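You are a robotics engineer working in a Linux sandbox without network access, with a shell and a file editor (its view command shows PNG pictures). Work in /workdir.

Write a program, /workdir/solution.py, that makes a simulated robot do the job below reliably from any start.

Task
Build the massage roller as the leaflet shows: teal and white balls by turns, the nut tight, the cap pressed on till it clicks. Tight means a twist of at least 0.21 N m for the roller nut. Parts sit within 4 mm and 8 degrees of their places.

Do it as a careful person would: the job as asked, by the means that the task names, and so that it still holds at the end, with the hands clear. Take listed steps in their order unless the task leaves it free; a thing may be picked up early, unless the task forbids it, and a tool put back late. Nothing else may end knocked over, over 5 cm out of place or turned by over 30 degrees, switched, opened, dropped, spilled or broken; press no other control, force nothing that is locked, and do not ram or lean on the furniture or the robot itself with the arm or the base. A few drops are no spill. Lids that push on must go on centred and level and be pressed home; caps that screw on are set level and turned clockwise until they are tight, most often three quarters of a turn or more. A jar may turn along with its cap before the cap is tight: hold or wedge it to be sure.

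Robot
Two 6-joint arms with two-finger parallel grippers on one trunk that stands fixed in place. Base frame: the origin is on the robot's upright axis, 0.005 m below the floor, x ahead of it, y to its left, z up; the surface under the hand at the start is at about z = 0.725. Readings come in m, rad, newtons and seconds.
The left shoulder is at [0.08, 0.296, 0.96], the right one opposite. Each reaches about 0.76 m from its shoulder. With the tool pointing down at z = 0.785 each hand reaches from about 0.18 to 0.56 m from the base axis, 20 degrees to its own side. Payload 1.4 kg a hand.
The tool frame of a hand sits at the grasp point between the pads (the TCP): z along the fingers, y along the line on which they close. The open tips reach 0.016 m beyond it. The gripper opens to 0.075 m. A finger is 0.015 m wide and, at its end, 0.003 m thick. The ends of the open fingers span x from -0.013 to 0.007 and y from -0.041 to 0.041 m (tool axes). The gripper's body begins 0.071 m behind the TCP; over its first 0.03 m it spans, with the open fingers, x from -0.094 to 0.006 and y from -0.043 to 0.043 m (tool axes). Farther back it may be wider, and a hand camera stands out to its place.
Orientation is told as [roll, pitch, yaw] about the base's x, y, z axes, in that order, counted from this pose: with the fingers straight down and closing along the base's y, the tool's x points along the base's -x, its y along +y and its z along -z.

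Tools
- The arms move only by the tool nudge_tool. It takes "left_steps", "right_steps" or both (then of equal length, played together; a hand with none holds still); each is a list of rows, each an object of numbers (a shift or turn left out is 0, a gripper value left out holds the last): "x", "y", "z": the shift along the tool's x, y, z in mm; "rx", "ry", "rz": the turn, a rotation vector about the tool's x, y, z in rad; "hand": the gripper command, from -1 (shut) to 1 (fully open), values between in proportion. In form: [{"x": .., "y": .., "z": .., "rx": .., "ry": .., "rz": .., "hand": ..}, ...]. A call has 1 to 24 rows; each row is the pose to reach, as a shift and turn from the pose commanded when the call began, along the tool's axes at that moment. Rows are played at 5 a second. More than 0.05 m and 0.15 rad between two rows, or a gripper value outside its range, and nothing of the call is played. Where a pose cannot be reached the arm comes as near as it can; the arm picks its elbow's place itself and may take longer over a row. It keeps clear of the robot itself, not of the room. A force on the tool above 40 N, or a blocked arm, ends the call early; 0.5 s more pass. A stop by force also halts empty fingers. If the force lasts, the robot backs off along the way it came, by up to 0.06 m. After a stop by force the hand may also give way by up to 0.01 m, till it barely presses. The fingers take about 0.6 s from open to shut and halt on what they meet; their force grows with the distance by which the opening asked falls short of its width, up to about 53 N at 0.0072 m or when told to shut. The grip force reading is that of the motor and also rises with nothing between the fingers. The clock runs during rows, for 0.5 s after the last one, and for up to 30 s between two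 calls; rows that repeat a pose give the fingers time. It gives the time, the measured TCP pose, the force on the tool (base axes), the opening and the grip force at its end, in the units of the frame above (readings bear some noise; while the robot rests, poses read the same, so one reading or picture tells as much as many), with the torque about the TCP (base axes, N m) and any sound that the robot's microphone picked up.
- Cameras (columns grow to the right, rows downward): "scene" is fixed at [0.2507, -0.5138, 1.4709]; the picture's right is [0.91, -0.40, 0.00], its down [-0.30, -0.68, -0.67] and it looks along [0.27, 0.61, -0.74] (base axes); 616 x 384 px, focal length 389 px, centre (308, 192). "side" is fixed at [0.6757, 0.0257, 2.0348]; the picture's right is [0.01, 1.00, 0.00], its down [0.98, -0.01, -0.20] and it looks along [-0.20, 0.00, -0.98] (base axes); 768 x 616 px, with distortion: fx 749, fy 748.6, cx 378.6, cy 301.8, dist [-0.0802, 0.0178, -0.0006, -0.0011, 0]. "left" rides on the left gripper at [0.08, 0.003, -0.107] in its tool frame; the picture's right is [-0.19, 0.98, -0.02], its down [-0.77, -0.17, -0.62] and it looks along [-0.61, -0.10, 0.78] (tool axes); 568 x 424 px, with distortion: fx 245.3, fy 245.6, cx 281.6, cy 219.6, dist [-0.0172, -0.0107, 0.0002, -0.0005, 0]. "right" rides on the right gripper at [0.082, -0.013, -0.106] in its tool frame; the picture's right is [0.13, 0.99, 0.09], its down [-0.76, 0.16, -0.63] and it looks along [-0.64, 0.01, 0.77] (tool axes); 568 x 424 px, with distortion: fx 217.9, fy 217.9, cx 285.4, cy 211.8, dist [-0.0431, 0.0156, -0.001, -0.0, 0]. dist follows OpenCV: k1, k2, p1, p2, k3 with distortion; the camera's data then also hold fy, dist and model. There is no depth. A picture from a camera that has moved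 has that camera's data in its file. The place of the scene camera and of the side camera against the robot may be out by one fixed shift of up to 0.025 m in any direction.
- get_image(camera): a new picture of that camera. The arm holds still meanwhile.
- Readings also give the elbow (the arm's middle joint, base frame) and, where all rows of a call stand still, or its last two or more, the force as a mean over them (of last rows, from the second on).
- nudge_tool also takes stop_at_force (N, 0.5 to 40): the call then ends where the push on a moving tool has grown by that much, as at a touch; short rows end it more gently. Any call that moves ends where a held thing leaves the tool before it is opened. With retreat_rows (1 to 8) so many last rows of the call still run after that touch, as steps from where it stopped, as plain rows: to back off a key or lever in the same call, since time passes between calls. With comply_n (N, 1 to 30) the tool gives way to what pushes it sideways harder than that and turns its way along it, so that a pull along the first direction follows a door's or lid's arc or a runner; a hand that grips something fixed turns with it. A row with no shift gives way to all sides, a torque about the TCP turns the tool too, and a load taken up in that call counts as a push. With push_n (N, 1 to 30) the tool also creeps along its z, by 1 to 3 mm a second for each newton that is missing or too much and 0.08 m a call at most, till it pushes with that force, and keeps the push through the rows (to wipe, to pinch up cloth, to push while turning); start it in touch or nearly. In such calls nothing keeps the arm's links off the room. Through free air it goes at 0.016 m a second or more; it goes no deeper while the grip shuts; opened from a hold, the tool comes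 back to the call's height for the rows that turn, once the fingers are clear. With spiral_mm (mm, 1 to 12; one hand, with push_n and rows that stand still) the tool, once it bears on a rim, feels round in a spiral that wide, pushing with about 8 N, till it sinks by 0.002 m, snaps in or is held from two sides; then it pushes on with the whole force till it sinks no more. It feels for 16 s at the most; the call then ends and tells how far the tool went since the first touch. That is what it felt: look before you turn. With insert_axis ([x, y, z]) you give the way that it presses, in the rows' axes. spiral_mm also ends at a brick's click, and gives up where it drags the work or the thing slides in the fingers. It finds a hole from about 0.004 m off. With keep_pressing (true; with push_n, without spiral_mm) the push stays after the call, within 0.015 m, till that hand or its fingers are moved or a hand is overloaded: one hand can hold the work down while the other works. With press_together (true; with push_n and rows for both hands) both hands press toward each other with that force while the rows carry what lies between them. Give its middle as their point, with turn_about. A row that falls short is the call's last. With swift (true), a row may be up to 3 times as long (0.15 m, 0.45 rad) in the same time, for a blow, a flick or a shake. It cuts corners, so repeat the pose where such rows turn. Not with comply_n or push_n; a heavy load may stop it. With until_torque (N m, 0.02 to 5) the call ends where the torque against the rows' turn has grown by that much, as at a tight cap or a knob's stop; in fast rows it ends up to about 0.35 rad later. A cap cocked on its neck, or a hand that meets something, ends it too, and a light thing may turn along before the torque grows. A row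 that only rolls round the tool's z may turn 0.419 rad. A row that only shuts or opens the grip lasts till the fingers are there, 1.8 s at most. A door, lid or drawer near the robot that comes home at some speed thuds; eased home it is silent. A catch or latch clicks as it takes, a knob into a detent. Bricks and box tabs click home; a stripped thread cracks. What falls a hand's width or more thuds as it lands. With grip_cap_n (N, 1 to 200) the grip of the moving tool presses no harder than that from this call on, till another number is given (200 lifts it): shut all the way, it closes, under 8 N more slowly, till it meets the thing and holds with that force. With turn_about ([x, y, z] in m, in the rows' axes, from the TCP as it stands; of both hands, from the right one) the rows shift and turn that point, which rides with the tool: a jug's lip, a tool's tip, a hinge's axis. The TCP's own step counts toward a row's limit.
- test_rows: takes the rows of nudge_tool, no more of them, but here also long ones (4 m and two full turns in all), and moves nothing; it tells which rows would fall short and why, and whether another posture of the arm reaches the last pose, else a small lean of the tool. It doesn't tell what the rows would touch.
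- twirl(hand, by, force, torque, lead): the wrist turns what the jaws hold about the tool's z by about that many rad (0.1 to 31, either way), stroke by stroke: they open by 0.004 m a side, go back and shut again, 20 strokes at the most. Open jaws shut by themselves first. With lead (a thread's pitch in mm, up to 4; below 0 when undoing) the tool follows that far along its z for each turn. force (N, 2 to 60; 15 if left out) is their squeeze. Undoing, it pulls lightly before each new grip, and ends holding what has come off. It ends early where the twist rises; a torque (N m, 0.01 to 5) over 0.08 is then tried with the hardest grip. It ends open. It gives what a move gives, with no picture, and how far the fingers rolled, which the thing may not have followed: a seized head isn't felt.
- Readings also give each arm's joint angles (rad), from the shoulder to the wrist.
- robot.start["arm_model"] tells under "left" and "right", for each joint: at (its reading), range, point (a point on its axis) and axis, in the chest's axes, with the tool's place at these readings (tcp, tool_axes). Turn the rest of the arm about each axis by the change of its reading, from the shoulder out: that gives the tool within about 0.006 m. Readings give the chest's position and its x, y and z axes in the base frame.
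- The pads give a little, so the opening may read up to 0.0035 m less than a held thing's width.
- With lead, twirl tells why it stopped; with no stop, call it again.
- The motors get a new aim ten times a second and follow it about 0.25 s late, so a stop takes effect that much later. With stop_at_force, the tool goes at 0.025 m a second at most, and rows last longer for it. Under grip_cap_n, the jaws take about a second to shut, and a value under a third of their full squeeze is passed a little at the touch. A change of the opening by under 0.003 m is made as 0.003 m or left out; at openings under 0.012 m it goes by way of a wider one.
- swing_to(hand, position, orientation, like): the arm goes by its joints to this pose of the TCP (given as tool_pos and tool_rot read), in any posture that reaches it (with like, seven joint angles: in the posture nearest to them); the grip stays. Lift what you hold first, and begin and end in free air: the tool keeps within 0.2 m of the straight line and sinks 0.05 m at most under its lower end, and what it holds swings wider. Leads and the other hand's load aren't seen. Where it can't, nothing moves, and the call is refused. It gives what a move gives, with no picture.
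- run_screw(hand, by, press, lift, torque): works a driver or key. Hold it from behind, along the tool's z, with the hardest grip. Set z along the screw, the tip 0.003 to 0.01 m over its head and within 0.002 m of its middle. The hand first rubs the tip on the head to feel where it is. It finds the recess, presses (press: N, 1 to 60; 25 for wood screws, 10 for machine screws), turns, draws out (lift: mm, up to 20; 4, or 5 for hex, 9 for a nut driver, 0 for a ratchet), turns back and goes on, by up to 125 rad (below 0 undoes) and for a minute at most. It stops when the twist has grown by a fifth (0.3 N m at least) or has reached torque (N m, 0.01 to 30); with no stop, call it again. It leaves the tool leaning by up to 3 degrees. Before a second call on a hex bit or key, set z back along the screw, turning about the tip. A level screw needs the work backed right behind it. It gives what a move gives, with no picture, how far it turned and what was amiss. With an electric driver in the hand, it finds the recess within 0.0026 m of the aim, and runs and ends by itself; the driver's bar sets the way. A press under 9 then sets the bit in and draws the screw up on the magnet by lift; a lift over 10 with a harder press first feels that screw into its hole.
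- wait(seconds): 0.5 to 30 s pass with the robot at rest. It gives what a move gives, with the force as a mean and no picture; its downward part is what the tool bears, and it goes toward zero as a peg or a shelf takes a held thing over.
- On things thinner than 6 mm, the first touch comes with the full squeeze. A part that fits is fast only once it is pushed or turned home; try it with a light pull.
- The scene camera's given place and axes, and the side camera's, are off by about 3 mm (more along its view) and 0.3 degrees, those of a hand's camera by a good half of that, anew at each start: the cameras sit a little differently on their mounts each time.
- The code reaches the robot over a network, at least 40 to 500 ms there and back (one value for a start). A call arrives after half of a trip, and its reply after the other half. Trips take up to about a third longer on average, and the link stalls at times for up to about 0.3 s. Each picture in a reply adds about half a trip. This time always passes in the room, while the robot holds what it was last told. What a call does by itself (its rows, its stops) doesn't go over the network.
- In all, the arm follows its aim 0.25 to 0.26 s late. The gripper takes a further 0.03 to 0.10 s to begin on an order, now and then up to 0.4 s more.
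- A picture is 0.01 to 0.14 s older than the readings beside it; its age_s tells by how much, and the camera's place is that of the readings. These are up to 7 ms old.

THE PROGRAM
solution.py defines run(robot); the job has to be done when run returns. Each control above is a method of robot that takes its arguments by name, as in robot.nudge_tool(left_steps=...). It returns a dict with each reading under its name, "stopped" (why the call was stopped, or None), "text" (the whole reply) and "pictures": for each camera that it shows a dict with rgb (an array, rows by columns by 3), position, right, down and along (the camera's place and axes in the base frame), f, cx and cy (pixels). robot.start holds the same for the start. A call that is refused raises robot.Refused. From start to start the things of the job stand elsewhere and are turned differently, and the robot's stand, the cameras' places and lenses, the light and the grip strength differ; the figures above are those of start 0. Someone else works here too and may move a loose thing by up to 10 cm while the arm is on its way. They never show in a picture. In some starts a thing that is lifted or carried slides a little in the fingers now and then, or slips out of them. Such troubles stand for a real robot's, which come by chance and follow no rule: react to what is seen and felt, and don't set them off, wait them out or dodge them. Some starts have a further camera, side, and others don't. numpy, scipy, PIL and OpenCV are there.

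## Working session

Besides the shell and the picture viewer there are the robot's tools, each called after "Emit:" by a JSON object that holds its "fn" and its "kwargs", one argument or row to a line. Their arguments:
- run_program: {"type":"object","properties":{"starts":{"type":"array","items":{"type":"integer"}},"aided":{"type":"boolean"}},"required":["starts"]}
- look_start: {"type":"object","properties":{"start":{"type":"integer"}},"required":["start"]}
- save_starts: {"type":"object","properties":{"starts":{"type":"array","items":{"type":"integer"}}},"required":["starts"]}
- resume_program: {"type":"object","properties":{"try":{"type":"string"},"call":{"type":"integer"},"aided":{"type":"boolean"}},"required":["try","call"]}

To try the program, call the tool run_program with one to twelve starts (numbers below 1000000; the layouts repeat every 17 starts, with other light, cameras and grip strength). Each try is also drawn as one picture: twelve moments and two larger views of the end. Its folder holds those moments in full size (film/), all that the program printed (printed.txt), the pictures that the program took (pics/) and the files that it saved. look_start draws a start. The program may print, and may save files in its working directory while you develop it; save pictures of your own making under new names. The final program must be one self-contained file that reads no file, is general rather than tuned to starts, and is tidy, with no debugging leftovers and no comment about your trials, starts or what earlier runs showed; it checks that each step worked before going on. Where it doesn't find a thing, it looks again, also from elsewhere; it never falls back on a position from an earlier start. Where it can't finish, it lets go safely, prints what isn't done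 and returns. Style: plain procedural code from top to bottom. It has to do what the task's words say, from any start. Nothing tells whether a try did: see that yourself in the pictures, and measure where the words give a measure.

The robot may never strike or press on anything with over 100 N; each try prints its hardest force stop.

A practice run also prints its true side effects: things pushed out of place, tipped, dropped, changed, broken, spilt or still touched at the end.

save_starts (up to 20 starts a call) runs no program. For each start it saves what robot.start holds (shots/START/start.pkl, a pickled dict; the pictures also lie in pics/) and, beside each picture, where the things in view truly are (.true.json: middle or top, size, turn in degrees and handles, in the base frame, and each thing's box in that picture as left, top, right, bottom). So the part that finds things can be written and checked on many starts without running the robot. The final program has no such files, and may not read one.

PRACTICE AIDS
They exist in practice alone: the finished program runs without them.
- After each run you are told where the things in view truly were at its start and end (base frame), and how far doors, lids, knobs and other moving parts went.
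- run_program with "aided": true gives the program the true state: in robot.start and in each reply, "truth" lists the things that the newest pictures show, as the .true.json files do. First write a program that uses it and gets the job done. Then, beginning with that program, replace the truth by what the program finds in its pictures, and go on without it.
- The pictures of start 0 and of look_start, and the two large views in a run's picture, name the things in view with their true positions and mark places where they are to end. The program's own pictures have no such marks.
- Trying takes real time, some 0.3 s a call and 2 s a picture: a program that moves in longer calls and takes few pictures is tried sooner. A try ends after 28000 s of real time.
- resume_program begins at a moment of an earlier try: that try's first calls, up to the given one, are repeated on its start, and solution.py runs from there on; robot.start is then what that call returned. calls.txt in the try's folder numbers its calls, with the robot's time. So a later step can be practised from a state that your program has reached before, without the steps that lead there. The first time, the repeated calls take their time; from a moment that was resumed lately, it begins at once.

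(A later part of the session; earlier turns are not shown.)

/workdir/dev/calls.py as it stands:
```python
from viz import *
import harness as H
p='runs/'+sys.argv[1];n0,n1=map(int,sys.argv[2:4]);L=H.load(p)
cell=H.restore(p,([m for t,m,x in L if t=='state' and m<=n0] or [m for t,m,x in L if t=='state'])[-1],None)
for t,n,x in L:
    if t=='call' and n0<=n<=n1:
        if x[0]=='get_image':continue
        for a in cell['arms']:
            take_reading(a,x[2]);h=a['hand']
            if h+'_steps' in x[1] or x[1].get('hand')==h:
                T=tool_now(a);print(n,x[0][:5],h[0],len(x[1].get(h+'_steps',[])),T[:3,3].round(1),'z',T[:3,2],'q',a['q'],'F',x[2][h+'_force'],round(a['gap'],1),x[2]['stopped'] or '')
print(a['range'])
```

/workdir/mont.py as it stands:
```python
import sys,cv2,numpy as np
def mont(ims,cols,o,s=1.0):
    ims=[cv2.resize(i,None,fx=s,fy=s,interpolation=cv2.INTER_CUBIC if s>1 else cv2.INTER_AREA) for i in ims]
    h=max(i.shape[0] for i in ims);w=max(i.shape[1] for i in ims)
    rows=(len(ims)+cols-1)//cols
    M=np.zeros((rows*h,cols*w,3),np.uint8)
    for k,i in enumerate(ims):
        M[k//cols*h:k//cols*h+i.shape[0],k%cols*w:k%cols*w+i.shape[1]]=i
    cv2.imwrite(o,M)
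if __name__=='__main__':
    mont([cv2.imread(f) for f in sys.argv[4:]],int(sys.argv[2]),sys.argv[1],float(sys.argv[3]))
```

```bash
cd /workdir && cat src/70_skills.py
```

```text
# ---------------------------------------------------------------- taking a part and setting it down

def holding(arm):
    """Whether the fingers stand as far apart as the part is wide that they should hold."""
    return arm["held"] is not None and -5 < arm["gap"] - GRIPS[arm["held"]["kind"]][1] < 1.5


def pinched_at(grip):
    """Where along its axis a part lies between the fingertips."""
    return apply(inverse(grip), 8 * UP)[2]


def let_go(arm, spare=6):
    """Opens the fingers a little and draws the hand straight up."""
    if arm["press"]:
        press(arm, 0)
    set_gap(arm, max(arm["gap"] + 1.5, 10) + spare)
    arm["held"] = None
    lift(arm, np.clip(195 - tool_now(arm)[2, 3], 40, 110))


def pick_up(cell, way):
    """Takes a loose part, looking at it anew on the way down; False if it isn't there or isn't held."""
    arm, part, T = way["arm"], way["part"], way["T"]
    kind, others = part["kind"], everything_but(cell, part)
    if not travel(cell, arm, reach(arm, shifted(way["tool"], 50 * UP), 0.02), way["gap"]):
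        return False
    for height in (50, 28, 0):
        views = [look(cell, arm)]
        seen, support = fit_shape(views, SHAPES[kind], T, shifts(1.5, 1.5, 0.4), others)
        note('pick', height, support, seen[:3, 3] - T[:3, 3], views[0]['score'], has_colour(views, kind, seen))
        if support < (0.33 if height and kind != "rod" else 0.2):
            lift(arm, 60 - height)
            return False
        T = seen
        goal = T @ inverse(way["T"]) @ way["tool"]
        if height == 50:
            slide(arm, shifted(goal, 28 * UP), 8)
        elif height == 28:
            trim(arm, 0 * UP, goal[:3, 3], 2.5)
            slide(arm, goal, 8)
            trim(arm, 0 * UP, goal[:3, 3], 1.5)
    if kind == "rod" and T[2, 2] < 0.7:     # it is so thin that the fingertips have to be right down
        sink(arm, 0 * UP, goal[2, 3] - 6, 1)
        press(arm, 2.5)
    set_gap(arm, 0)
    if arm["press"]:
        press(arm, 0)
    arm["held"] = {"kind": kind, "grip": inverse(tool_now(arm)) @ goal @ way["grip"]}
    note('gap', arm['gap'], arm['held']['grip'][:3, 3] - way['grip'][:3, 3])
    arm["held"]["grip"][1, 3] -= apply(arm["held"]["grip"], pinched_at(way["grip"]) * UP)[1]
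    if not holding(arm):
        let_go(arm)
        return False
    cell["loose"] = [other for other in cell["loose"] if other is not part]
    lift(arm, 70)
    return holding(arm)


def see_held(cell, arm, views):
    """Measures how the part sits in the fingers, where it may have slid; False if it doesn't show."""
    tool, held = tool_now(arm), arm["held"]
    shape, guess = SHAPES[held["kind"]], tool @ held["grip"]
    lean = {"rod": 0.04, "disc": 0.12, "washer": 0.12, "nut": 0.12}.get(held["kind"], 0)    # the others' doesn't show
    firm = np.vstack([shifts(1.2, 1.2, 1.0), tilts(min(lean, 0.02)), turn(UP, 0.03)])
    swing = np.r_[np.cross(tool[:3, 1], -pinched_at(held["grip"]) * guess[:3, 2]), tool[:3, 1]]
    slid = np.vstack([shifts(3, 0.7, 3) @ np.kron(np.eye(2), tool[:3, :3].T), lean * swing])
    T, support = fit_shape(views, shape, guess, firm, cell["fitted"])
    other = fit_shape(views, shape, guess, slid, cell["fitted"])[0]
    other, better = fit_shape(views, shape, other, firm, cell["fitted"])
    note('  held', support, difference(guess, T) * (1, 1, 1, 1e3, 1e3, 1e3), 'wide', better - support, (difference(T, other) * (1, 1, 1, 1e3, 1e3, 1e3)).round(), [int(v['score']) for v in views])
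    if better > support + 0.07:
        note('SLID', better, support, difference(held['grip'], inverse(tool) @ other))
        T, support = other, better
    if support > 0.25:
        held["grip"] = inverse(tool) @ T
    put('held', (held['kind'], tool, guess, T))
    return support > 0.25


def tool_for(arm, T):
    """The tool pose that brings the held part to T."""
    return T @ inverse(arm["held"]["grip"])


def set_down(cell, arm, rest=None):
    """Sets the held part down at rest, or else on a free spot, and lets go of it."""
    kind, grip = arm["held"]["kind"], arm["held"]["grip"]
    if rest is None:
        spheres, random = obstacles(cell, arm), np.random.default_rng(cell["surveys"])
        rest = (cheapest(way_to_set_down(arm, kind, grip, spheres, random) for _ in range(800)) or {}).get("rest")
    note('SET DOWN', rest is not None and rest[:3, 2:].T.ravel())
    if rest is None or not travel(cell, arm, reach(arm, shifted(tool_for(arm, rest), 35 * UP), 0.01)):
        return False
    see_held(cell, arm, [look(cell, arm)])
    slide(arm, shifted(tool_for(arm, rest), 4 * UP), 6)
    sink(arm, arm["held"]["grip"][:3, 3], rest[2, 3] - 0.3, 1)
    let_go(arm, 10)
    return True


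# ---------------------------------------------------------------- fitting a part

# Where a part is aimed, try after try, along the hand's heading and across it. Most aims fall short,
# since a part that bears on a rim creeps ahead as the wrist gives way.
AIMS = vec((-0.3, 0, 0), (-2.2, 0, 0), (-1.2, 1.8, 0), (-1.2, -1.8, 0), (1.4, 0, 0), (-4.2, 0, 0), (-0.8, 0, 0))


def look_with_both(cell):
    return [look(cell, arm) for arm in cell["arms"]]


def lower_end(arm):
    return apply(arm["held"]["grip"], bottom(arm["held"]["kind"]) * UP)


def end_now(arm):
    return apply(tool_now(arm), lower_end(arm))


def see_mouth(cell, views, seat):
    """Where a part enters its seat: the top of a hole, of a rod, which may lean, or of the post."""
    find_base(cell, views)
    host, mouth = cell["fitted"][0], vec(*seat["place"][:2], seat["mouth"])
    freedom = np.vstack([shifts(0.5, 0.5, 0.3), tilts(0.004)])
    if "ball" in seat["kind"]:
        top, rods = apply(host["T"], mouth), [part for part in cell["fitted"] if part["kind"] == "rod"]
        host = min(rods, key=lambda rod: norm(rod["T"][:3, 3] - top))
        mouth, freedom = 53 * UP, vec((0.9, 0, 0, 0, 0.02, 0), (0, 0.9, 0, -0.02, 0, 0), (0, 0, 0.4, 0, 0, 0))
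    others = [part for part in cell["fitted"] if part is not host] + held_parts(cell)
    return apply(fit_shape(views, SHAPES[host["kind"]], host["T"], freedom, others)[0], mouth)


def line_up(cell, arm, seat, aim):
    """Brings the held part's lower end over the seat, as both cameras see it; returns the mouth, or None."""
    tolerance = 1.3 if seat["kind"] == "rod" else 0.6
    for _ in range(3):
        views = look_with_both(cell)
        if not see_held(cell, arm, views):
            return None
        mouth = see_mouth(cell, views, seat)
        before = end_now(arm)
        trim(arm, lower_end(arm), mouth + aim, tolerance, True)
        note('trimmed by', end_now(arm) - before, 'over', before[2] - mouth[2], 'mouth', mouth)
        if norm(end_now(arm) - before) < 2.5 * tolerance:
            break
    return mouth


def sink_in(arm, level):
    """Lowers the held part's end to this level, feeling for the hole if it comes to bear on its rim."""
    if sink(arm, lower_end(arm), level, 2):
        return True
    note('FEEL', end_now(arm))
    return feel_round(arm, lower_end(arm), 1.5, 4) and sink(arm, lower_end(arm), level, 3)


def enter(cell, way):
    """Starts the held part on its seat: into its hole, or over its rod or the post."""
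    arm, seat = way["arm"], way["seat"]
    watcher, entry = arm["other"], seat["mouth"] - bottom(seat["kind"]) - seat["place"][2]
    if not travel(cell, arm, reach(arm, tool_for(arm, over_seat(cell, way, entry + 25)), 0.01)):
        return False
    mouth = over_seat(cell, way, seat["mouth"] - seat["place"][2])[:3, 3]
    travel(cell, watcher, watch_posture(cell, watcher, mouth), 75)
    arm["clicked"] = False
    for aim in AIMS @ rot(-way["heading"] * UP):
        views = look_with_both(cell)
        if not (holding(arm) and see_held(cell, arm, views) and find_base(cell, views)):
            return False
        slide(arm, tool_for(arm, over_seat(cell, way, entry + 7)), 5)
        mouth = line_up(cell, arm, seat, aim)
        sunk = mouth is not None and sink_in(arm, mouth[2] - 6.5)
        if arm["clicked"]:      # it is fast: lifting it now would lift the base
            return True
        if sunk and holding(arm):
            see_held(cell, arm, look_with_both(cell))
            miss = (end_now(arm) - over_seat(cell, way, 0)[:3, 3]) * (1, 1, 0)
            note('entered', end_now(arm) - mouth)
            if norm(miss) < (8 if "ball" in seat["kind"] else 6) and end_now(arm)[2] < mouth[2] - 4:
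                beyond_play = unit(miss) * max(norm(miss) - 3.5, 0)
                arm["held"]["grip"] = shifted(arm["held"]["grip"], -beyond_play @ tool_now(arm)[:3, :3])
                return True
        note('RETRY', end_now(arm), mouth)
        lift(arm, seat["mouth"] + 22 - end_now(arm)[2])
    return False


def over_seat(cell, way, height):
    """The pose of a part that is this high over its seat."""
    return cell["fitted"][0]["T"] @ pose(rot((way["heading"] - way["yaw"]) * UP), way["seat"]["place"] + height * UP)


def lower(cell, way):
    """Guides a part that has entered down to its seat; a ball slides the last of the way by itself."""
    arm, kind = way["arm"], way["seat"]["kind"]
    level = way["seat"]["place"][2] + bottom(kind) + (way["drop"] if "ball" in kind else 0)
    if end_now(arm)[2] > level + 12:
        slide(arm, tool_for(arm, over_seat(cell, way, 17 if kind == "disc" else way["drop"] + 2)), 6, free=False)
    for twist in (0.06, -0.06, 0.12, -0.12, 0.18, -0.18, 0) if kind == "disc" else ():
        if sink(arm, lower_end(arm), level + 3, 3):
            break
        note('TWIST', twist)
        slide(arm, tool_for(arm, changed(over_seat(cell, way, 6), turn(UP, twist)[0])), 3, free=False)
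    sink(arm, lower_end(arm), level + 1.5, 3)


def press_till_click(arm):
    """Presses harder and harder, rocking a little toward the end, and listens for the cap's click."""
    for force in range(5, 33, 3):
        if arm["clicked"] or not press(arm, force) or force > 24 and not feel_round(arm, FINGERTIPS, 1, 3):
            break
        note('  press', force, spot_slopes(arm, FINGERTIPS)[0], arm['reply'][arm['hand'] + '_force'], arm['gap'])
    press(arm, 0)
    return arm["clicked"]


def sits(cell, views, way):
    """Whether the pictures show the part on its seat."""
    find_base(cell, views)
    kind, seated = way["seat"]["kind"], over_seat(cell, way, 0)
    T, support = fit_shape(views, SHAPES[kind], seated, shifts(1.2, 1.2, 1.2), cell["fitted"])
    note('SITS', kind, support, T[:3, 3] - seated[:3, 3])
    return support > (0.35 if kind == "rod" else 0.43) and norm(T[:3, 3] - seated[:3, 3]) < 4


def fit_part(cell, way):
    """Takes a part to its seat and lets go of it there; True if it is then seen to sit."""
    arm, kind = way["arm"], way["seat"]["kind"]
    if not (pick_up(cell, way) and enter(cell, way)):
        return False
    lower(cell, way)
    clicked = kind == "cap" and press_till_click(arm)
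    let_go(arm)
    if not (sits(cell, look_with_both(cell), way) or sits(cell, survey(cell), way)):
        return False
    cell["fitted"].append({"kind": kind, "T": over_seat(cell, way, 0), "clicked": clicked})
    return True


# ---------------------------------------------------------------- tightening the nut

TIGHT = 0.4             # N m beyond the twist of the nut running free; 0.21 are asked for
HOLD_DOWN = 16          # N with which the hand presses on the nut, so that the base doesn't turn along


def round_post(arm, nut, pitch, start, end, step):
    """The postures that take a hand, with its fingers about the nut, from one heading to another."""
    headings = np.linspace(start, end, int(abs(end - start) / step) + 2)[1:]
    path = [reach(arm, grip_pose(nut, tilted(heading, pitch)), 0.01) for heading in headings]
    return [q for q in path if q is not None]


def heading_of(arm):
    x, y = tool_now(arm)[:2, 1]
    return np.arctan2(-x, y)


def see_nut(cell, drop):
    """Measures the nut's place on the post, where it should have come down by drop."""
    views = look_with_both(cell)
    find_base(cell, views)
    *others, nut = cell["fitted"]
    guess = shifted(nut["T"], -min(drop, nut["T"][2, 3] - NUT_DOWN) * UP)
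    nut["T"][2, 3] = fit_shape(views, SHAPES["nut"], guess, shifts(0.5, 0.5, 0.7), others)[0][2, 3]
    note('NUT', nut['T'][:3, 3])
    return nut


def stroke(arm, nut, strokes, twists):
    """Grips the nut and turns it clockwise a little at a time; returns how far the twist has risen."""
    set_gap(arm, 0)
    arm["held"] = {"kind": "nut", "grip": inverse(tool_now(arm)) @ nut["T"]}
    heading, risen = heading_of(arm), 0.0
    going = holding(arm) and press(arm, HOLD_DOWN)
    while going and heading > strokes["to"] + 0.05 and risen < TIGHT:
        snug = len(twists) > 5 and twists[-1] - np.median(twists) > 0.1
        end = max(heading - (0.1 if snug else 0.4), strokes["to"])
        path = round_post(arm, nut, strokes["pitch"], heading, end, 0.04 if snug else 0.11)
        going, heading = bool(path) and follow(arm, path, 1, free=False), end
        twists.append(arm["reply"][arm["hand"] + "_moment"][2])
        risen = twists[-1] - np.median(twists)
        note('  turn', round(heading_of(arm), 2), twists[-1], arm['reply'][arm['hand'] + '_force'], (tool_now(arm) @ arm['held']['grip'])[:3, 3] - nut['T'][:3, 3], arm['gap'])
        going = going and not (snug and min(twists[-4:]) > np.median(twists) + 0.1 and twists[-1] < twists[-4] + 0.1)
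    press(arm, 0)
    set_gap(arm, GRIPS["nut"][1] + SPARE_GAP)
    arm["held"] = None
    return risen


def run_nut_down(cell, twists):
    """Turns the nut stroke by stroke; True once it is tight and is seen to lie on the washer."""
    park(cell)
    nut = cell["fitted"][-1]
    strokes = plan_strokes(cell, nut)
    if strokes is None:
        return False
    arm, pitch, turned = strokes["arm"], strokes["pitch"], 0.0
    note('STROKES', arm['hand'], pitch, strokes['from'], strokes['to'])
    watcher, middle = arm["other"], tilted((strokes["from"] + strokes["to"]) / 2, pitch)
    if not travel(cell, arm, reach(arm, shifted(grip_pose(nut, middle), 40 * UP), 0.01), GRIPS["nut"][1] + SPARE_GAP):
        return False
    sweep = round_post(arm, nut, pitch, strokes["from"] + 0.3, strokes["to"], 0.3)
    travel(cell, watcher, watch_posture(cell, watcher, nut["T"][:3, 3] + 3 * UP, sweep), 75)
    look(cell, arm)
    slide(arm, grip_pose(nut, middle), 8)
    tight = False
    while not tight and len(twists) < 220:
        heading = heading_of(arm)
        back = np.pi / 4 * np.floor((strokes["from"] + 0.15 - heading) / (np.pi / 4))
        path = round_post(arm, nut, pitch, heading, heading + back, 0.12)
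        if not (path and follow(arm, path)):
            break
        nut, count = see_nut(cell, THREAD_PITCH * turned / (2 * np.pi)), len(twists)
        trim(arm, 0 * UP, grip_pose(nut, tool_now(arm)[:3, :3])[:3, 3], 1.2)
        mark(cell, 'stroke')
        tight = stroke(arm, nut, strokes, twists) >= TIGHT
        turned = heading + back - heading_of(arm)
        if len(twists) == count:
            break
    lift(arm, 45)
    return tight and see_nut(cell, THREAD_PITCH * turned / (2 * np.pi))["T"][2, 3] < NUT_DOWN + 1.5


def tighten_nut(cell):
    twists = []
    for _ in range(4):
        if run_nut_down(cell, twists):
            return True
        note('MISHAP NOT DOWN')
        survey(cell)
    return False


# ---------------------------------------------------------------- pressing the cap on

def press_cap(cell):
    """Sets the shut fingertips on the middle of the cap and presses it home; True if it clicks."""
    park(cell)
    top, options = apply(cell["fitted"][-1]["T"], 8 * UP), []
    for arm, pitch, heading in itertools.product(cell["arms"], (0.3, 0.45, 0.6, 0.75, 0.9), HEADINGS):
        R = tilted(heading, pitch)
        q = reach(arm, pose(R, top + 25 * UP - R @ FINGERTIPS))
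        room = 0 if q is None else clearance(arm, q, 1, obstacles(cell, arm))
        options += [(unease(arm, q, room) + pitch, arm, q, R)] if room > 10 else []
    _, arm, above, R = min(options, key=lambda option: option[0], default=(0, arm, None, None))
    for _ in range(4):
        if not travel(cell, arm, above, 0):
            break
        find_base(cell, [look(cell, arm)])
        top = apply(cell["fitted"][-1]["T"], 8 * UP)
        slide(arm, pose(R, top + 8 * UP - R @ FINGERTIPS), 5)
        look(cell, arm)
        trim(arm, FINGERTIPS, top, 0.8, True)
        arm["clicked"] = False
        bears = not sink(arm, FINGERTIPS, top[2] - 7, 2)
        note('ON CAP', arm['hand'], np.arccos(-R[2, 2]), bears, spot_slopes(arm, FINGERTIPS)[0] - top)
        if bears and norm((apply(tool_now(arm), FINGERTIPS) - top)[:2]) < 2.5:
            press_till_click(arm)
        lift(arm, 25)
        if arm["clicked"]:
            return True
    return False


# ---------------------------------------------------------------- the job

def free_hands(cell):
    """Sets down whatever a hand still holds."""
    for arm in cell["arms"]:
        if arm["held"] and arm["gap"] > 3:
            travel(cell, arm["other"], posture(arm["other"], HOME))
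            if not set_down(cell, arm):
                let_go(arm)
        arm["held"] = None


def fill_seats(cell, seats):
    """Fits a part to each of these seats; after any mishap it looks the board over again."""
    seats, mishaps = list(seats), 0
    while seats and mishaps < 12:
        park(cell)
        cell['seats'] = seats; mark(cell, 'part')
        way = plan(cell, seats)
        if way is None or way["cost"] > 30:
            way = cheapest([way, plan_relay(cell, seats)])
        note('PLAN', way and (way['arm']['hand'], way['part']['kind'], way['part']['T'][:3, 3], way['part']['T'][2, 2], way['seat']['place'] if 'seat' in way else way['rest'][:3, 2:].T.ravel(), vec(way['pitch'], way['yaw'], way.get('heading', 9), way.get('drop', 0), way['cost'])))
        if way and "seat" in way and fit_part(cell, way):
            seats = [seat for seat in seats if seat is not way["seat"]]
            continue
        if way and "rest" in way and pick_up(cell, way):
            set_down(cell, way["arm"], way["rest"])
        note('MISHAP')
        mishaps += 1
        cell["failed"] += [way["tool"]] if way else []
        cell["doubted"] += [part["T"][:3, 3] for part in ([way["part"]] if way else needed_for(cell, seats))]
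        free_hands(cell)
        survey(cell)
    return not seats


def build(cell, undone):
    """Goes through the leaflet's steps, striking each off the list as it is done."""
    if not find_board(cell):
        return
    survey(cell)
    for name in list(undone):
        cell['undone'] = undone
        if not fill_seats(cell, STEPS[name]):
            return
        if name == "the nut" and not tighten_nut(cell):
            return
        if name == "the cap" and not (cell["fitted"][-1]["clicked"] or press_cap(cell)):
            return
        undone.remove(name)


def run(robot):
    left, right = make_arm(robot, "left"), make_arm(robot, "right")
    left["other"], right["other"] = right, left
    cell = {"robot": robot, "arms": [left, right], "surveys": 0, "failed": [], "doubted": [],
            "fitted": [{"kind": "base", "T": np.eye(4)}], "loose": []}
    undone = list(STEPS)
    try:
        build(cell, undone)
    except robot.Refused as refusal:
        print("The robot refused a call:", refusal)
    free_hands(cell)
    park(cell)
    print("Not done: " + ", ".join(undone) + "." if undone else "The massage roller is built.")
```

```bash
cd /workdir && cat dev/full_harness.py; echo ------; cat dev/harness.py; echo ------; cat dev/resume222.py; echo -----; cat dev/stress_rods.py; echo -----; cat dev/final.py; echo ----; cat dev/ed.py; echo ----; cat dev/t76.py; echo ---; cat dev/brief.sh; cat dev/show.sh; ls runs | tail -40
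```

```text
import sys,os,resource;sys.path.insert(0,'/workdir/dev')
import harness,sol
def run(robot):
    sol.run(harness.attach(sol,robot))
------
"""recording wrapper for development runs"""
import os;os.environ['OMP_NUM_THREADS']=os.environ['OPENBLAS_NUM_THREADS']='1'
import pickle,time,sys,re,traceback
import numpy as np,cv2
cv2.setNumThreads(1)
np.set_printoptions(suppress=True,linewidth=200,precision=2)
KNOWN=re.compile(r'^(time_s|(left|right)_|chest |(left|right) joints allow)')
class Rec:
    def __init__(s,robot,n=0):
        s._r=robot;s.start=robot.start;s.Refused=robot.Refused;s.n=n;s.t=0;s.f=open('log.pkl','wb');s.txt=open('dev.txt','w')
    def note(s,*a):print('[%d %.0f]'%(s.n,s.t),*a,file=s.txt,flush=True)
    def put(s,tag,x):pickle.dump((tag,s.n,x),s.f);s.f.flush()
    def __getattr__(s,name):
        def call(**kw):
            s.n+=1
            try:r=getattr(s._r,name)(**kw)
            except s.Refused as e:s.note('REFUSED',name,e);raise
            s.t=r.get('time_s',s.t);s.put('call',(name,kw,{k:v for k,v in r.items() if k!='pictures'}))
            extra=[l for l in r['text'].split('\n') if l.strip() and not KNOWN.match(l)]
            if extra and name!='get_image':s.note('REPLY',name,' | '.join(extra)[:400])
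            return r
        return call
def small(v):
    return {k:x for k,x in v.items() if k not in('rgb','grey','free')}|{'free':cv2.imencode('.png',v['free'])[1]}
def state(cell):
    return {**{k:v for k,v in cell.items() if k not in('robot','views','first views','first layers')},'arms':[{k:v for k,v in a.items() if k not in('robot','other')} for a in cell['arms']]}
def attach(sol,robot,n=0):
    R=Rec(robot,n);sol.note=R.note;sol.put=R.put
    def wrap(name):
        f=getattr(sol,name)
        def g(*a,**k):
            v=f(*a,**k)
            if v:v['n']=R.n;R.put('view',small(v))
            else:R.note('no view',name)
            return v
        setattr(sol,name,g)
    wrap('look');wrap('look_from_above')
    sol.mark=lambda cell,tag='':(R.note('MARK',tag,'cpu %.0f'%time.process_time()),R.put('state',state(cell)))
    return R
def load(path):
    out=[]
    with open(path+'/log.pkl','rb') as f:
        while True:
            try: out.append(pickle.load(f))
            except Exception: return out
def full(v):
    v=dict(v);v['rgb']=np.float32(cv2.imread(v['file'])[...,::-1]);v['grey']=v['rgb']@np.float32([.3,.5,.2]);v['free']=cv2.imdecode(v['free'],0);return v
def views(path):
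    import glob
    L=load(path);N=[n for t,n,x in L if t=='call' and x[0]=='get_image'];F=sorted(glob.glob(path+'/pics/*.png'),key=lambda f:int(os.path.basename(f).split('_')[0]))
    F=dict(zip(N,F[-len(N):]));return [dict(x,file=F[n]) for t,n,x in L if t=='view']
def restore(path,n,R):
    cell=[x for t,m,x in load(path) if t=='state' and m==n][-1];cell['robot']=R
    for a,b in zip(cell['arms'],cell['arms'][::-1]):a['robot']=R;a['other']=b
    return cell
def first(sol,path,cell):
    n=[n for t,n,x in load(path) if t=='state'][0];V=[v for v in views(path) if v['n']<=n]
    k=min(i for i,v in enumerate(V) if v['camera']=='scene' or i==len(V)-1)
    cell['first views']=vs=[full(v) for v in V[max(k-12,2):k+1]];cell['first layers']={z:sol.edge_map(vs,z) for z in sol.MAP_LEVELS}
def replay(sol,path,cell):
    import glob,json
    L=load(path);C=[(n,x) for t,n,x in L if t=='call'];N=[n for n,x in C if x[0]=='get_image']
    F=dict(zip(N,sorted(glob.glob(path+'/pics/*.png'),key=lambda f:int(os.path.basename(f).split('_')[0]))[-len(N):]));out=[]
    class Fake:
        def get_image(s,camera):
            j=json.load(open(F[n][:-4]+'.json'));j['rgb']=cv2.imread(F[n])[...,::-1];return {'pictures':{camera:j}}
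    cell['robot']=Fake()
    for n,x in C:
        if x[0]!='get_image':[sol.take_reading(a,x[2]) for a in cell['arms']]
        elif x[1]['camera']!='scene':out.append(dict(sol.look(cell,cell['arms'][x[1]['camera']=='right']),n=n))
    return out
------
import sys,os,pickle;sys.path.insert(0,'/workdir/dev')
import harness,sol
from sol import *
def run(robot):
    R=harness.attach(sol,robot,0);p='/workdir/runs/034_start222'
    cell=harness.restore(p,117,R);harness.first(sol,p,cell)
    r=R.wait(seconds=.5)
    for a in cell['arms']:take_reading(a,r)
    for a in cell['arms']:hold_here(a)
    real=sol.survey
    def survey(cell):
        if cell['surveys']>=8:raise SystemExit
        return real(cell)
    sol.survey=survey
    try:
        sol.survey(cell);print(sol.fill_seats(cell,cell['seats']))
    except SystemExit:pass
-----
import sys,os,pickle;sys.path.insert(0,'/workdir/dev')
import harness,sol
from sol import *
def run(robot):
    R=harness.attach(sol,robot);real=sol.enter;done=set();rng=np.random.default_rng(int(abs(robot.start['left_tool_pos'][0])*1e4))
    for k in list(sol.STEPS)[1:]:del sol.STEPS[k]
    def enter(cell,way):
        arm=way['arm'];k=len(cell['fitted'])
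        if k in done or k==1:return real(cell,way)
        done.add(k);sol.note('STRESS');a=rng.uniform(0,6.3)
        slide(arm,changed(tool_now(arm),vec(0,0,-25,.07*np.cos(a),.07*np.sin(a),0)))
        set_gap(arm,arm['gap']+8);arm['held']=None;lift(arm,30);return False
    sol.enter=enter
    sol.run(R)
-----
import re,glob,sys
s=''.join(open(p).read() for p in sorted(glob.glob('/workdir/src/*.py')))
s=''.join(l for l in s.splitlines(True) if not re.match(r"\s*(note\(|mark\(|put\(|cell\['(seats|undone)'\])",l))
assert not re.search(r'\b(note|mark|put)\(',s)
open(sys.argv[1],'w').write(s)
print(len(s.splitlines()),'lines, longest',max(map(len,s.splitlines())))
----
def sub(p,*pairs):
    import glob
    p=glob.glob('/workdir/src/%s*'%p)[0] if p[0].isdigit() else p
    s=open(p).read()
    for a,b in pairs:
        assert s.count(a)==1,(s.count(a),a)
        s=s.replace(a,b)
    open(p,'w').write(s)
def func(name,new):
    """replace a top-level function"""
    import glob,re
    for p in glob.glob('/workdir/src/*.py'):
        s=open(p).read();m=re.search(r'^def %s\(.*?\n(?=\n\n\S|\Z)'%name,s,re.S|re.M)
        if m:open(p,'w').write(s[:m.start()]+new.strip('\n')+'\n'+s[m.end():] if new.strip() else s[:m.start()-2]+s[m.end():]);return
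    raise KeyError(name)
----
from viz import *
import harness as H,sol,time,glob
sol.note=lambda *a:a[0]=='  fallen' and print('   ',a[1].round(),a[2],vec(*a[3:]))
p='runs/'+sys.argv[1];V=H.views(p);kind=sys.argv[2];F={};H.first(sol,p,F)
for n in map(int,sys.argv[3:]):
    cell=H.restore(p,n,None)|F;cell['doubted']=[];vs=[H.full(v) for v in V if n-29<v['n']<=n];t=time.time()
    layers={z: edge_map(vs, z) for z in MAP_LEVELS}
    print(p,n,len(vs),[(q['T'][:3,3].round(),q['T'][:3,2],round(q['rank'],2)) for q in find_parts(cell,vs,layers) if q['kind']==kind],'%.0f s'%(time.time()-t),flush=True)
---
#!/bin/bash
# brief.sh run : mishaps with their context
cd /workdir; for r in "$@"; do echo "== $r feel $(grep -c FEEL runs/$r/dev.txt) retry $(grep -c RETRY runs/$r/dev.txt) slid $(grep -c SLID runs/$r/dev.txt) mishap $(grep -c MISHAP runs/$r/dev.txt) twist $(grep -c TWIST runs/$r/dev.txt) oncap $(grep -c 'ON CAP' runs/$r/dev.txt) $(grep MARK runs/$r/dev.txt | tail -1)"
dev/show.sh $r '\]   |MARK|NUT|trimmed|SURVEY' | sed -E 's/array//g; s/[()]//g; s/ ,/,/g' | awk '/PLAN/{if(f)printf "%s",b; b="";f=0} {b=b $0 "\n"} /MISHAP|RETRY|SLID|TWIST|NOT DOWN|ON CAP|REFUSED/{f=1} /REPLY/&&!/heard: snap/{f=1} END{if(f)printf "%s",b}' | cut -c1-170; done
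#!/bin/bash
# show.sh run [exclude-pattern]
grep -Ev "${2:-  trim}" /workdir/runs/$1/dev.txt | sed -E 's/np.float64//g; s/([0-9]\.[0-9]{2})[0-9]+/\1/g; s/ +/ /g'
031_start4
031_start5
032_start200
032_start201
032_start202
032_start203
032_start204
032_start205
032_start206
032_start207
032_start208
032_start209
032_start210
032_start211
033_start212
033_start213
033_start214
033_start215
033_start216
033_start217
033_start218
033_start219
033_start220
033_start221
033_start222
033_start223
034_start222
035_start222
036_start222
037_start13
038_start300
038_start301
038_start302
038_start303
038_start304
038_start305
038_start306
038_start307
038_start308
038_start309
```

```bash
cd /workdir && dev/show.sh 038_start304 '  trim|  sink|fallen|  held' | sed -E 's/array//g; s/[()]//g; s/ ,/,/g' | cut -c1-220 | sed -n 1,110p; ls runs/038_start304; cat runs/038_start304/printed.txt
```

```text
[6 14] travel right 15.0 0.0
[8 21] travel left 15.0 0.0
[10 26] travel left 15.0 0.0
[12 29] travel left 15.0 0.0
[14 36] travel left 15.0 0.0
[16 41] travel left 15.0 0.0
[18 48] travel left 15.0 0.0
[20 54] travel left 15.0 0.0
[22 59] travel left 15.0 0.0
[24 64] travel right 15.0 0.0
[26 67] travel right 15.0 0.0
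[28 73] travel right 15.0 0.0
[30 79] travel right 15.0 0.0
[32 85] travel right 15.0 0.0
[34 92] travel right 14.8 0.0
[36 96] travel right 15.0 0.0
[39 101] base 0.64 [0.01 0.15] 0
[39 101] SURVEY 13 20 ['di', 87, -221, 15, 1.0, 0.62, 'te', -164, 56, 14, 1.0, 0.88, 'te', -159, 177, 14, 1.0, 0.85, 'te', -137, -137, 15, 1.0, 0.84, 'te', -63, 116, 14, 1.0, 0.83, 'te', -71, 245, 14, 1.0, 0.82, 'te', -7
[39 101] MARK part cpu 50
[39 101] PLAN 'left', 'rod', [ 72.5, 131.01, 53.38], 1.0, [-20.7, 20.7, 66. ], [ 1.05, -0.31, -0.63, 5., 1.33]
[39 101] travel left 15.0 0.0
[41 136] pick 50 0.69 [-1.74 0.09 -0.22] 88.61 True
[43 140] pick 28 0.67 [0.51 0.06 0.09] 81.61 True
[45 144] pick 0 0.73 [-0.55 -0.05 -0.21] 98.55 True
[46 146] gap 6.5 [-0.67 -1.01 0.1 ]
[47 149] travel left 12.6 0.04
[48 152] travel right 15.0 0.0
[51 158] base 0.58 [-0.16 0.48] 2
[54 162] base 0.58 [0.12 0.5 ] 1
[55 166] trimmed by [ 4.21 -1.98 4.04] over 10.54 mouth [-20.75 21.17 28.44]
[57 166] base 0.53 [-0.13 0.14] 8
[57 166] trimmed by [0. 0. 0.] over 14.21 mouth [-21.35 20.6 28.73]
[65 177] entered [ 0.14 0.19 -5.69]
[72 188] base 0.59 [-0.25 0.4 ] 1
[72 188] SITS rod 0.47 [ 0.25 -0.01 0.65]
[72 188] travel right 15.0 0.0
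[74 195] travel left 15.0 0.0
[76 201] MARK part cpu 56
[76 201] PLAN 'left', 'rod', [85.1, 78.76, 53.69], 1.0, [-20.7, -20.7, 66. ], [ 1.05, -0.31, -0.47, 5., 1.4 ]
[76 201] travel left 15.0 0.0
[78 208] pick 50 0.66 [-0.12 -0.37 0. ] 84.52 True
[80 212] pick 28 0.61 [-2.02 1.03 -0.42] 83.91 True
[83 218] pick 0 0.67 [ 0.18 -0.39 0.13] 82.68 True
[84 220] gap 6.8 [-0.74 -0.47 0.99]
[85 223] REPLY nudge_tool stopped in row 6 left hand: the held thing left the tool; the commanded pose is now the measured one
[87 225] MISHAP
[87 225] travel left 15.0 0.0
[89 231] travel left 15.0 0.0
[91 235] travel left 15.0 0.0
[93 239] travel left 15.0 0.0
[95 244] travel left 15.0 0.0
[97 249] travel left 15.0 0.0
[99 254] travel left 15.0 0.0
[101 259] travel left 15.0 0.0
[103 264] travel right 15.0 0.0
[105 267] travel right 15.0 0.0
[107 272] travel right 15.0 0.0
[109 276] travel right 15.0 0.0
[111 280] travel right 15.0 0.0
[113 285] travel right 15.0 0.0
[115 290] travel right 15.0 0.0
[118 295] base 0.65 [-0.04 0.16] -1
[118 295] SURVEY 13 19 ['di', 87, -221, 15, 1.0, 0.62, 'te', -159, 177, 14, 1.0, 0.88, 'te', -164, 56, 14, 1.0, 0.87, 'te', -137, -137, 15, 1.0, 0.85, 'te', -71, 245, 14, 1.0, 0.84, 'te', -63, 116, 15, 1.0, 0.81, 'te', -
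[118 295] MARK part cpu 112
[118 295] PLAN 'left', 'rod', [100.13, 225.27, 52.63], 1.0, [-20.7, -20.7, 66. ], [ 0.75, -1.26, 0.47, 5., 3.96]
[118 295] travel left 15.0 0.0
[120 330] pick 50 0.40 [ 0.39 -0.47 0.05] 214.49 True
[122 333] pick 28 0.44 [-0.12 0.18 -0.02] 175.98 True
[126 340] pick 0 0.40 [ 0.07 -0.34 0.05] 156.38 True
[127 342] gap 6.5 [-2.4 1.1 -2.78]
[128 346] STRESS
[131 352] MISHAP
[131 352] travel left 15.0 0.0
[133 358] travel left 15.0 0.0
[135 362] travel left 15.0 0.0
[137 366] travel left 15.0 0.0
[139 371] travel left 15.0 0.0
[141 376] travel left 15.0 0.0
[143 380] travel left 15.0 0.0
[145 386] travel left 15.0 0.0
[147 391] travel right 15.0 0.0
[149 394] travel right 15.0 0.0
[151 399] travel right 15.0 0.0
[153 403] travel right 15.0 0.0
[155 407] travel right 15.0 0.0
[157 412] travel right 15.0 0.0
[159 417] travel right 15.0 0.0
[162 422] base 0.65 [0.04 0.4 ] 1
[162 422] SURVEY 13 19 ['di', 87, -221, 14, 1.0, 0.64, 'te', -159, 177, 14, 1.0, 0.87, 'te', -164, 56, 14, 1.0, 0.86, 'te', -137, -137, 15, 1.0, 0.84, 'te', -63, 116, 15, 1.0, 0.84, 'te', -71, 245, 14, 1.0, 0.81, 'te', -
[162 422] MARK part cpu 172
[162 422] PLAN 'left', 'rod', [100.22, 204.02, 53.09], 1.0, [-20.7, -20.7, 66. ], [ 1.05, 0.47, -0.47, 5., 1.85]
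[162 422] travel left 15.0 0.0
[164 458] pick 50 0.63 [-0.17 0.16 -0.01] 37.00 True
[166 462] pick 28 0.65 [0.86 0.48 0.2 ] 36.33 True
[169 467] pick 0 0.70 [-0.65 0.13 -0.22] 40.90 True
[170 470] gap 6.5 [ 2.5 0.9 -1.37]
[171 472] REPLY nudge_tool stopped in row 8 left hand: the held thing left the tool; the commanded pose is now the measured one
[173 475] MISHAP
[173 475] travel left 15.0 0.0
[175 481] travel left 15.0 0.0
[177 484] travel left 15.0 0.0
[179 489] travel left 15.0 0.0
[181 493] travel left 15.0 0.0
[183 498] travel left 15.0 0.0
[185 503] travel left 15.0 0.0
[187 508] travel right 15.0 0.0
[189 512] travel right 15.0 0.0
[191 516] travel right 15.0 0.0
[193 520] travel right 15.0 0.0
[195 525] travel right 15.0 0.0
calls.txt
dev.txt
film
film.png
log.pkl
pics
printed.txt
solution.py
Not done: the rods.
```

```bash
cd /workdir && dev/show.sh 038_start304 '  trim|  sink|fallen|  held|travel' | sed -E 's/array//g; s/[()]//g; s/ ,/,/g' | cut -c1-200 | sed -n 38,75p; python dev/calls.py 038_start304 200 216 | cut -c1-220; grep -l "base 0\.[3-9][0-9]* \[" -r runs/*/dev.txt | wc -l
```

```text
[162 422] PLAN 'left', 'rod', [100.22, 204.02, 53.09], 1.0, [-20.7, -20.7, 66. ], [ 1.05, 0.47, -0.47, 5., 1.85]
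[164 458] pick 50 0.63 [-0.17 0.16 -0.01] 37.00 True
[166 462] pick 28 0.65 [0.86 0.48 0.2 ] 36.33 True
[169 467] pick 0 0.70 [-0.65 0.13 -0.22] 40.90 True
[170 470] gap 6.5 [ 2.5 0.9 -1.37]
[171 472] REPLY nudge_tool stopped in row 8 left hand: the held thing left the tool; the commanded pose is now the measured one
[173 475] MISHAP
[200 534] base 0.64 [-0.01 0.2 ] -1
[200 534] SURVEY 11 19 ['di', 87, -221, 15, 1.0, 0.62, 'te', -136, -137, 15, 1.0, 0.85, 'te', -159, 177, 14, 1.0, 0.84, 'te', -74, -95, 15, 1.0, 0.84, 'te', -164, 56, 14, 1.0, 0.84, 'te', -71, 245, 14
[200 534] MARK part cpu 264
[200 534] PLAN 'left', 'rod', [183.36, 201.82, 1.93], 0.10, [ -0.91, 0.42, 0.06, -114.75, -40.87, 7.09], [-0.8, 3.14, 9., 0., 16.92]
[202 570] pick 50 0.36 [-0.3 0.24 -0.03] 80.18 True
[204 574] pick 28 0.36 [-0.27 -0.12 -0.05] 49.72 True
[206 578] pick 0 0.53 [0.87 0.01 0.25] 38.76 True
[210 584] gap 6.8 [-0.79 -2.77 -0.56]
[211 588] SET DOWN [ -0.91 0.42 0.06 -114.75 -40.87 7.09]
[216 604] MISHAP
[247 671] base 0.32 [-79.58 9.43] -429
[247 671] SURVEY 13 19 ['di', 87, -221, 15, 1.0, 0.61, 'te', -164, 56, 14, 1.0, 0.87, 'te', -159, 177, 14, 1.0, 0.87, 'te', -71, 245, 14, 1.0, 0.84, 'te', -63, 116, 15, 1.0, 0.83, 'te', -137, -137, 15
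[247 671] MARK part cpu 415
[247 671] PLAN 'right', 'rod', [-59.67, 55.63, 9.38], -0.00, [ 20.7, -20.7, 66. ], [1.35, 0., 0.79, 5., 4.23]
[250 712] pick 50 0.28 [-0.42 0.08 0. ] 140.15 True
[252 715] pick 28 0.29 [-0.49 -0.02 0. ] 118.85 True
[255 721] pick 0 0.27 [-0.32 -0.53 0. ] 91.59 False
[259 728] gap 0.0 [-3.85 2.16 10.29]
[261 733] MISHAP
[291 802] base 0.29 [-79.43 9.56] -430
[291 802] SURVEY 12 0 []
[291 802] MARK part cpu 433
[291 802] PLAN None
[291 802] MISHAP
[318 871] base 0.27 [-79.46 9.43] -472
[318 871] SURVEY 12 0 []
[318 871] MARK part cpu 443
[318 871] PLAN None
[318 871] MISHAP
[345 939] base 0.29 [-79.57 9.64] -431
[345 939] SURVEY 12 0 []
201 nudge l 22 [146.5 171.4  60.6] z [ 0.61  0.04 -0.79] q [0.19 1.13 0.98 0.42 1.74 0.22] F [-13.0, 2.0, 1.8] 39.1 
203 nudge l 8 [147.4 172.9  39.2] z [ 0.61  0.04 -0.79] q [0.19 1.17 1.   0.36 1.73 0.22] F [1.4, -0.6, 3.0] 39.1 
205 nudge l 9 [146.6 172.7  11.7] z [ 0.62  0.04 -0.79] q [0.19 1.22 1.02 0.28 1.74 0.22] F [2.3, -0.3, 3.5] 39.1 
207 nudge l 3 [146.1 172.5  10.6] z [ 0.62  0.04 -0.79] q [0.19 1.22 1.02 0.28 1.74 0.22] F [-7.7, 2.5, 4.0] 39.1 
208 nudge l 2 [146.7 173.1   8.1] z [ 0.62  0.04 -0.79] q [0.19 1.22 1.02 0.28 1.74 0.22] F [-11.0, 3.2, 7.4] 39.1 
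209 nudge l 3 [147.3 175.2   9.2] z [ 0.62  0.05 -0.78] q [0.19 1.22 1.02 0.28 1.75 0.22] F [1.7, -0.2, 2.2] 6.8 
210 nudge l 2 [148.  175.2   9.7] z [ 0.62  0.05 -0.78] q [0.19 1.22 1.01 0.28 1.75 0.22] F [-4.8, 1.5, 2.3] 6.8 
211 nudge l 11 [148.3 175.2  81.6] z [ 0.62  0.06 -0.78] q [0.19 1.09 0.98 0.45 1.75 0.22] F [-2.4, 1.0, -3.7] 6.8 
212 nudge l 20 [-132.    25.4   49.9] z [ 0.68 -0.08 -0.73] q [ 0.82  0.58  2.15 -0.17  2.03  0.36] F [6.5, 6.7, -0.3] 6.8 
214 nudge l 18 [-135.4   24.9   33.6] z [ 0.7  -0.05 -0.71] q [ 0.84  0.64  2.15 -0.21  2.08  0.37] F [-7.3, 16.5, 20.1] 6.8 
215 nudge l 4 [-134.6   17.3   29.8] z [ 0.7  -0.08 -0.71] q [ 0.85  0.66  2.14 -0.23  2.07  0.37] F [2.5, -2.7, -3.6] 19.8 
216 nudge l 15 [-136.3   18.5  136.7] z [ 0.69 -0.07 -0.72] q [0.85 0.36 2.04 0.17 2.06 0.37] F [-0.6, 0.2, -4.3] 19.8 
[[-2.58 -1.54  0.03 -1.54  0.03 -2.06]
 [ 3.02  2.06  3.05  1.54  3.11  2.06]]
67
```

View /workdir/runs/038_start304/film.png

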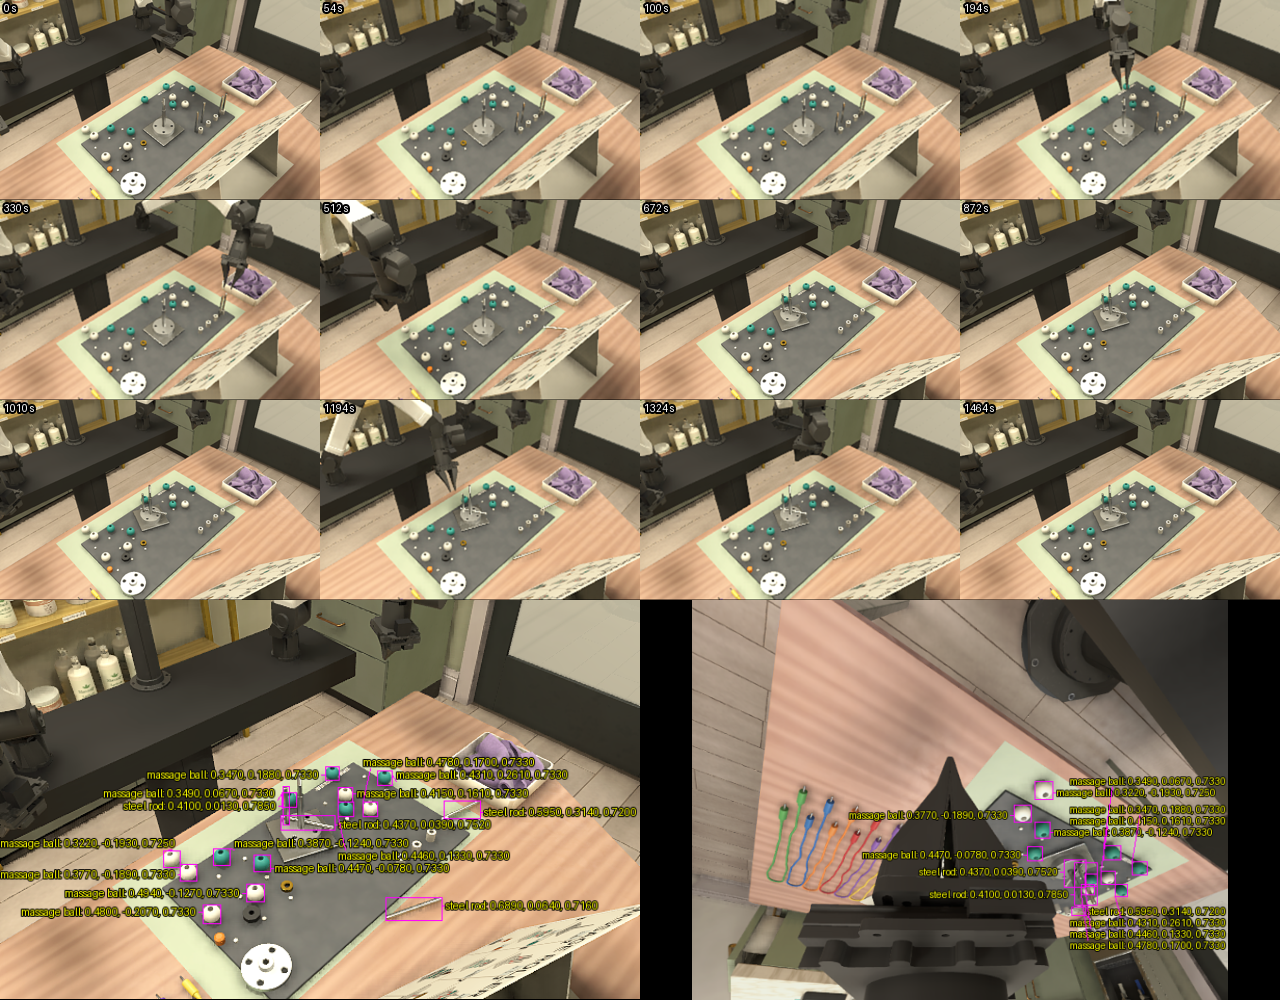

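```bash
cd /workdir && cat dev/t96.py; cat dev/viz.py | head -40; cat dev/calls.py
```

```text
from viz import *
import harness as H,glob
for p in sorted(glob.glob('runs/02[5-9]_*')+glob.glob('runs/03*')):
  if not os.path.exists(p+'/dev.txt') or 'leant' not in open(p+'/dev.txt').read():continue
  L=H.load(p);cell=None;last=-9
  for t,n,x in L:
    if t=='state':cell=x
    if t=='call' and cell and 'leant' in x[2]['text'] and x[0]!='get_image':
        txt=[l for l in x[2]['text'].split('\n') if 'leant' in l][0]
        a=cell['arms']['right' in txt];take_reading(a,x[2]);T,axes,pts=true_chain(a,a['q']);top=apply(cell['fitted'][0]['T'],POST_TOP*UP);B=link_beads(a,a['q'])
        d=norm(B[:,:3]-top)-B[:,3]
        print(p[5:],n,txt[4:17],txt[-5:],a['q'],'post in tool',apply(inverse(T),top).round(),'bead',d.argmin(),d.min().round(),'hand',round(hand_spacing(T,a['gap'],np.r_[top,4][None])),'cam',a['mount'][:3,3].round())
import sys,pickle;sys.path.insert(0,'/workdir/dev');sys.path.insert(0,'/workdir')
import os;os.environ['OMP_NUM_THREADS']=os.environ['OPENBLAS_NUM_THREADS']='1'
from sol import *
from mont import mont
np.set_printoptions(suppress=True,linewidth=170,precision=2)
def frame(v,p):
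    d=unit(p-v['T'][:3,3]);r=unit(np.cross(d,UP));return r,np.cross(r,d),d
def zoom(v,p,half=30,s=6,pts=(),grid=0,hv=None,text=None,gain=1):
    p=vec(*p);r,u,d=frame(v,p);hv=hv or half
    a=(np.arange(int(2*half*s))+.5)/s-half;b=(np.arange(int(2*hv*s))+.5)/s-hv
    P=p+a[None,:,None]*r-b[:,None,None]*u
    im=cv2.remap(np.float32(v['rgb']),np.float32(project(v,P)),None,cv2.INTER_CUBIC)
    im=np.ascontiguousarray(np.uint8(np.clip(im*gain,0,255))[...,::-1]);e=v['T'][:3,3];D=norm(p-e)
    for k,X in enumerate(pts):
        X=np.reshape(X,(-1,3))-e;X=X*(D/(X@d))[:,None]
        for x,y in zip((X@r+half)*s-.5,(hv-X@u)*s-.5):
            if abs(x)<5e3 and abs(y)<5e3:cv2.circle(im,(int(x*16),int(y*16)),10,[(0,0,255),(0,255,0),(255,0,255),(0,255,255),(255,100,0)][k%5],-1,cv2.LINE_AA,4)
    if text is not None:cv2.putText(im,str(text),(3,13),0,.45,(0,255,255),1,cv2.LINE_AA)
    return im
def thaw(v):
    v['rgb']=np.float32(v['rgb']);v['grey']=v['rgb']@LUMA
    if 'free' not in v:v['free']=np.ones(v['grey'].shape,np.uint8)
    return v
def over(v,parts=(),s=1.0,T=None):
    im=np.ascontiguousarray(np.uint8(np.clip(v['rgb']*(0.6+0.4*v['free'][...,None]),0,255))[...,::-1]);im=cv2.resize(im,None,fx=s,fy=s)
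    T=v['T'] if T is None else T;eye=T[:3,3]
    P=[(np.vstack([board_lines(eye)[0],PEGS]),(0,0,255))]
    for q in parts:
        e=edges(SHAPES[q['kind']],q['T'],eye)[0];P.append((e[~hides(SHAPES[q['kind']],q['T'],e,eye,-.2)],(255,0,0)))
    for X,c in P:
        if len(X):
          for x,y in (project(v,X,T)+.5)*s-.5:
            if abs(x)<5e3 and abs(y)<5e3:cv2.circle(im,(int(x*16),int(y*16)),10,c,-1,cv2.LINE_AA,4)
    cv2.putText(im,'%s %s'%(v.get('n'),v.get('score')),(3,13),0,.45,(0,255,255),1,cv2.LINE_AA)
    return im
from viz import *
import harness as H
p='runs/'+sys.argv[1];n0,n1=map(int,sys.argv[2:4]);L=H.load(p)
cell=H.restore(p,([m for t,m,x in L if t=='state' and m<=n0] or [m for t,m,x in L if t=='state'])[-1],None)
for t,n,x in L:
    if t=='call' and n0<=n<=n1:
        if x[0]=='get_image':continue
        for a in cell['arms']:
            take_reading(a,x[2]);h=a['hand']
            if h+'_steps' in x[1] or x[1].get('hand')==h:
                T=tool_now(a);print(n,x[0][:5],h[0],len(x[1].get(h+'_steps',[])),T[:3,3].round(1),'z',T[:3,2],'q',a['q'],'F',x[2][h+'_force'],round(a['gap'],1),x[2]['stopped'] or '')
print(a['range'])
```

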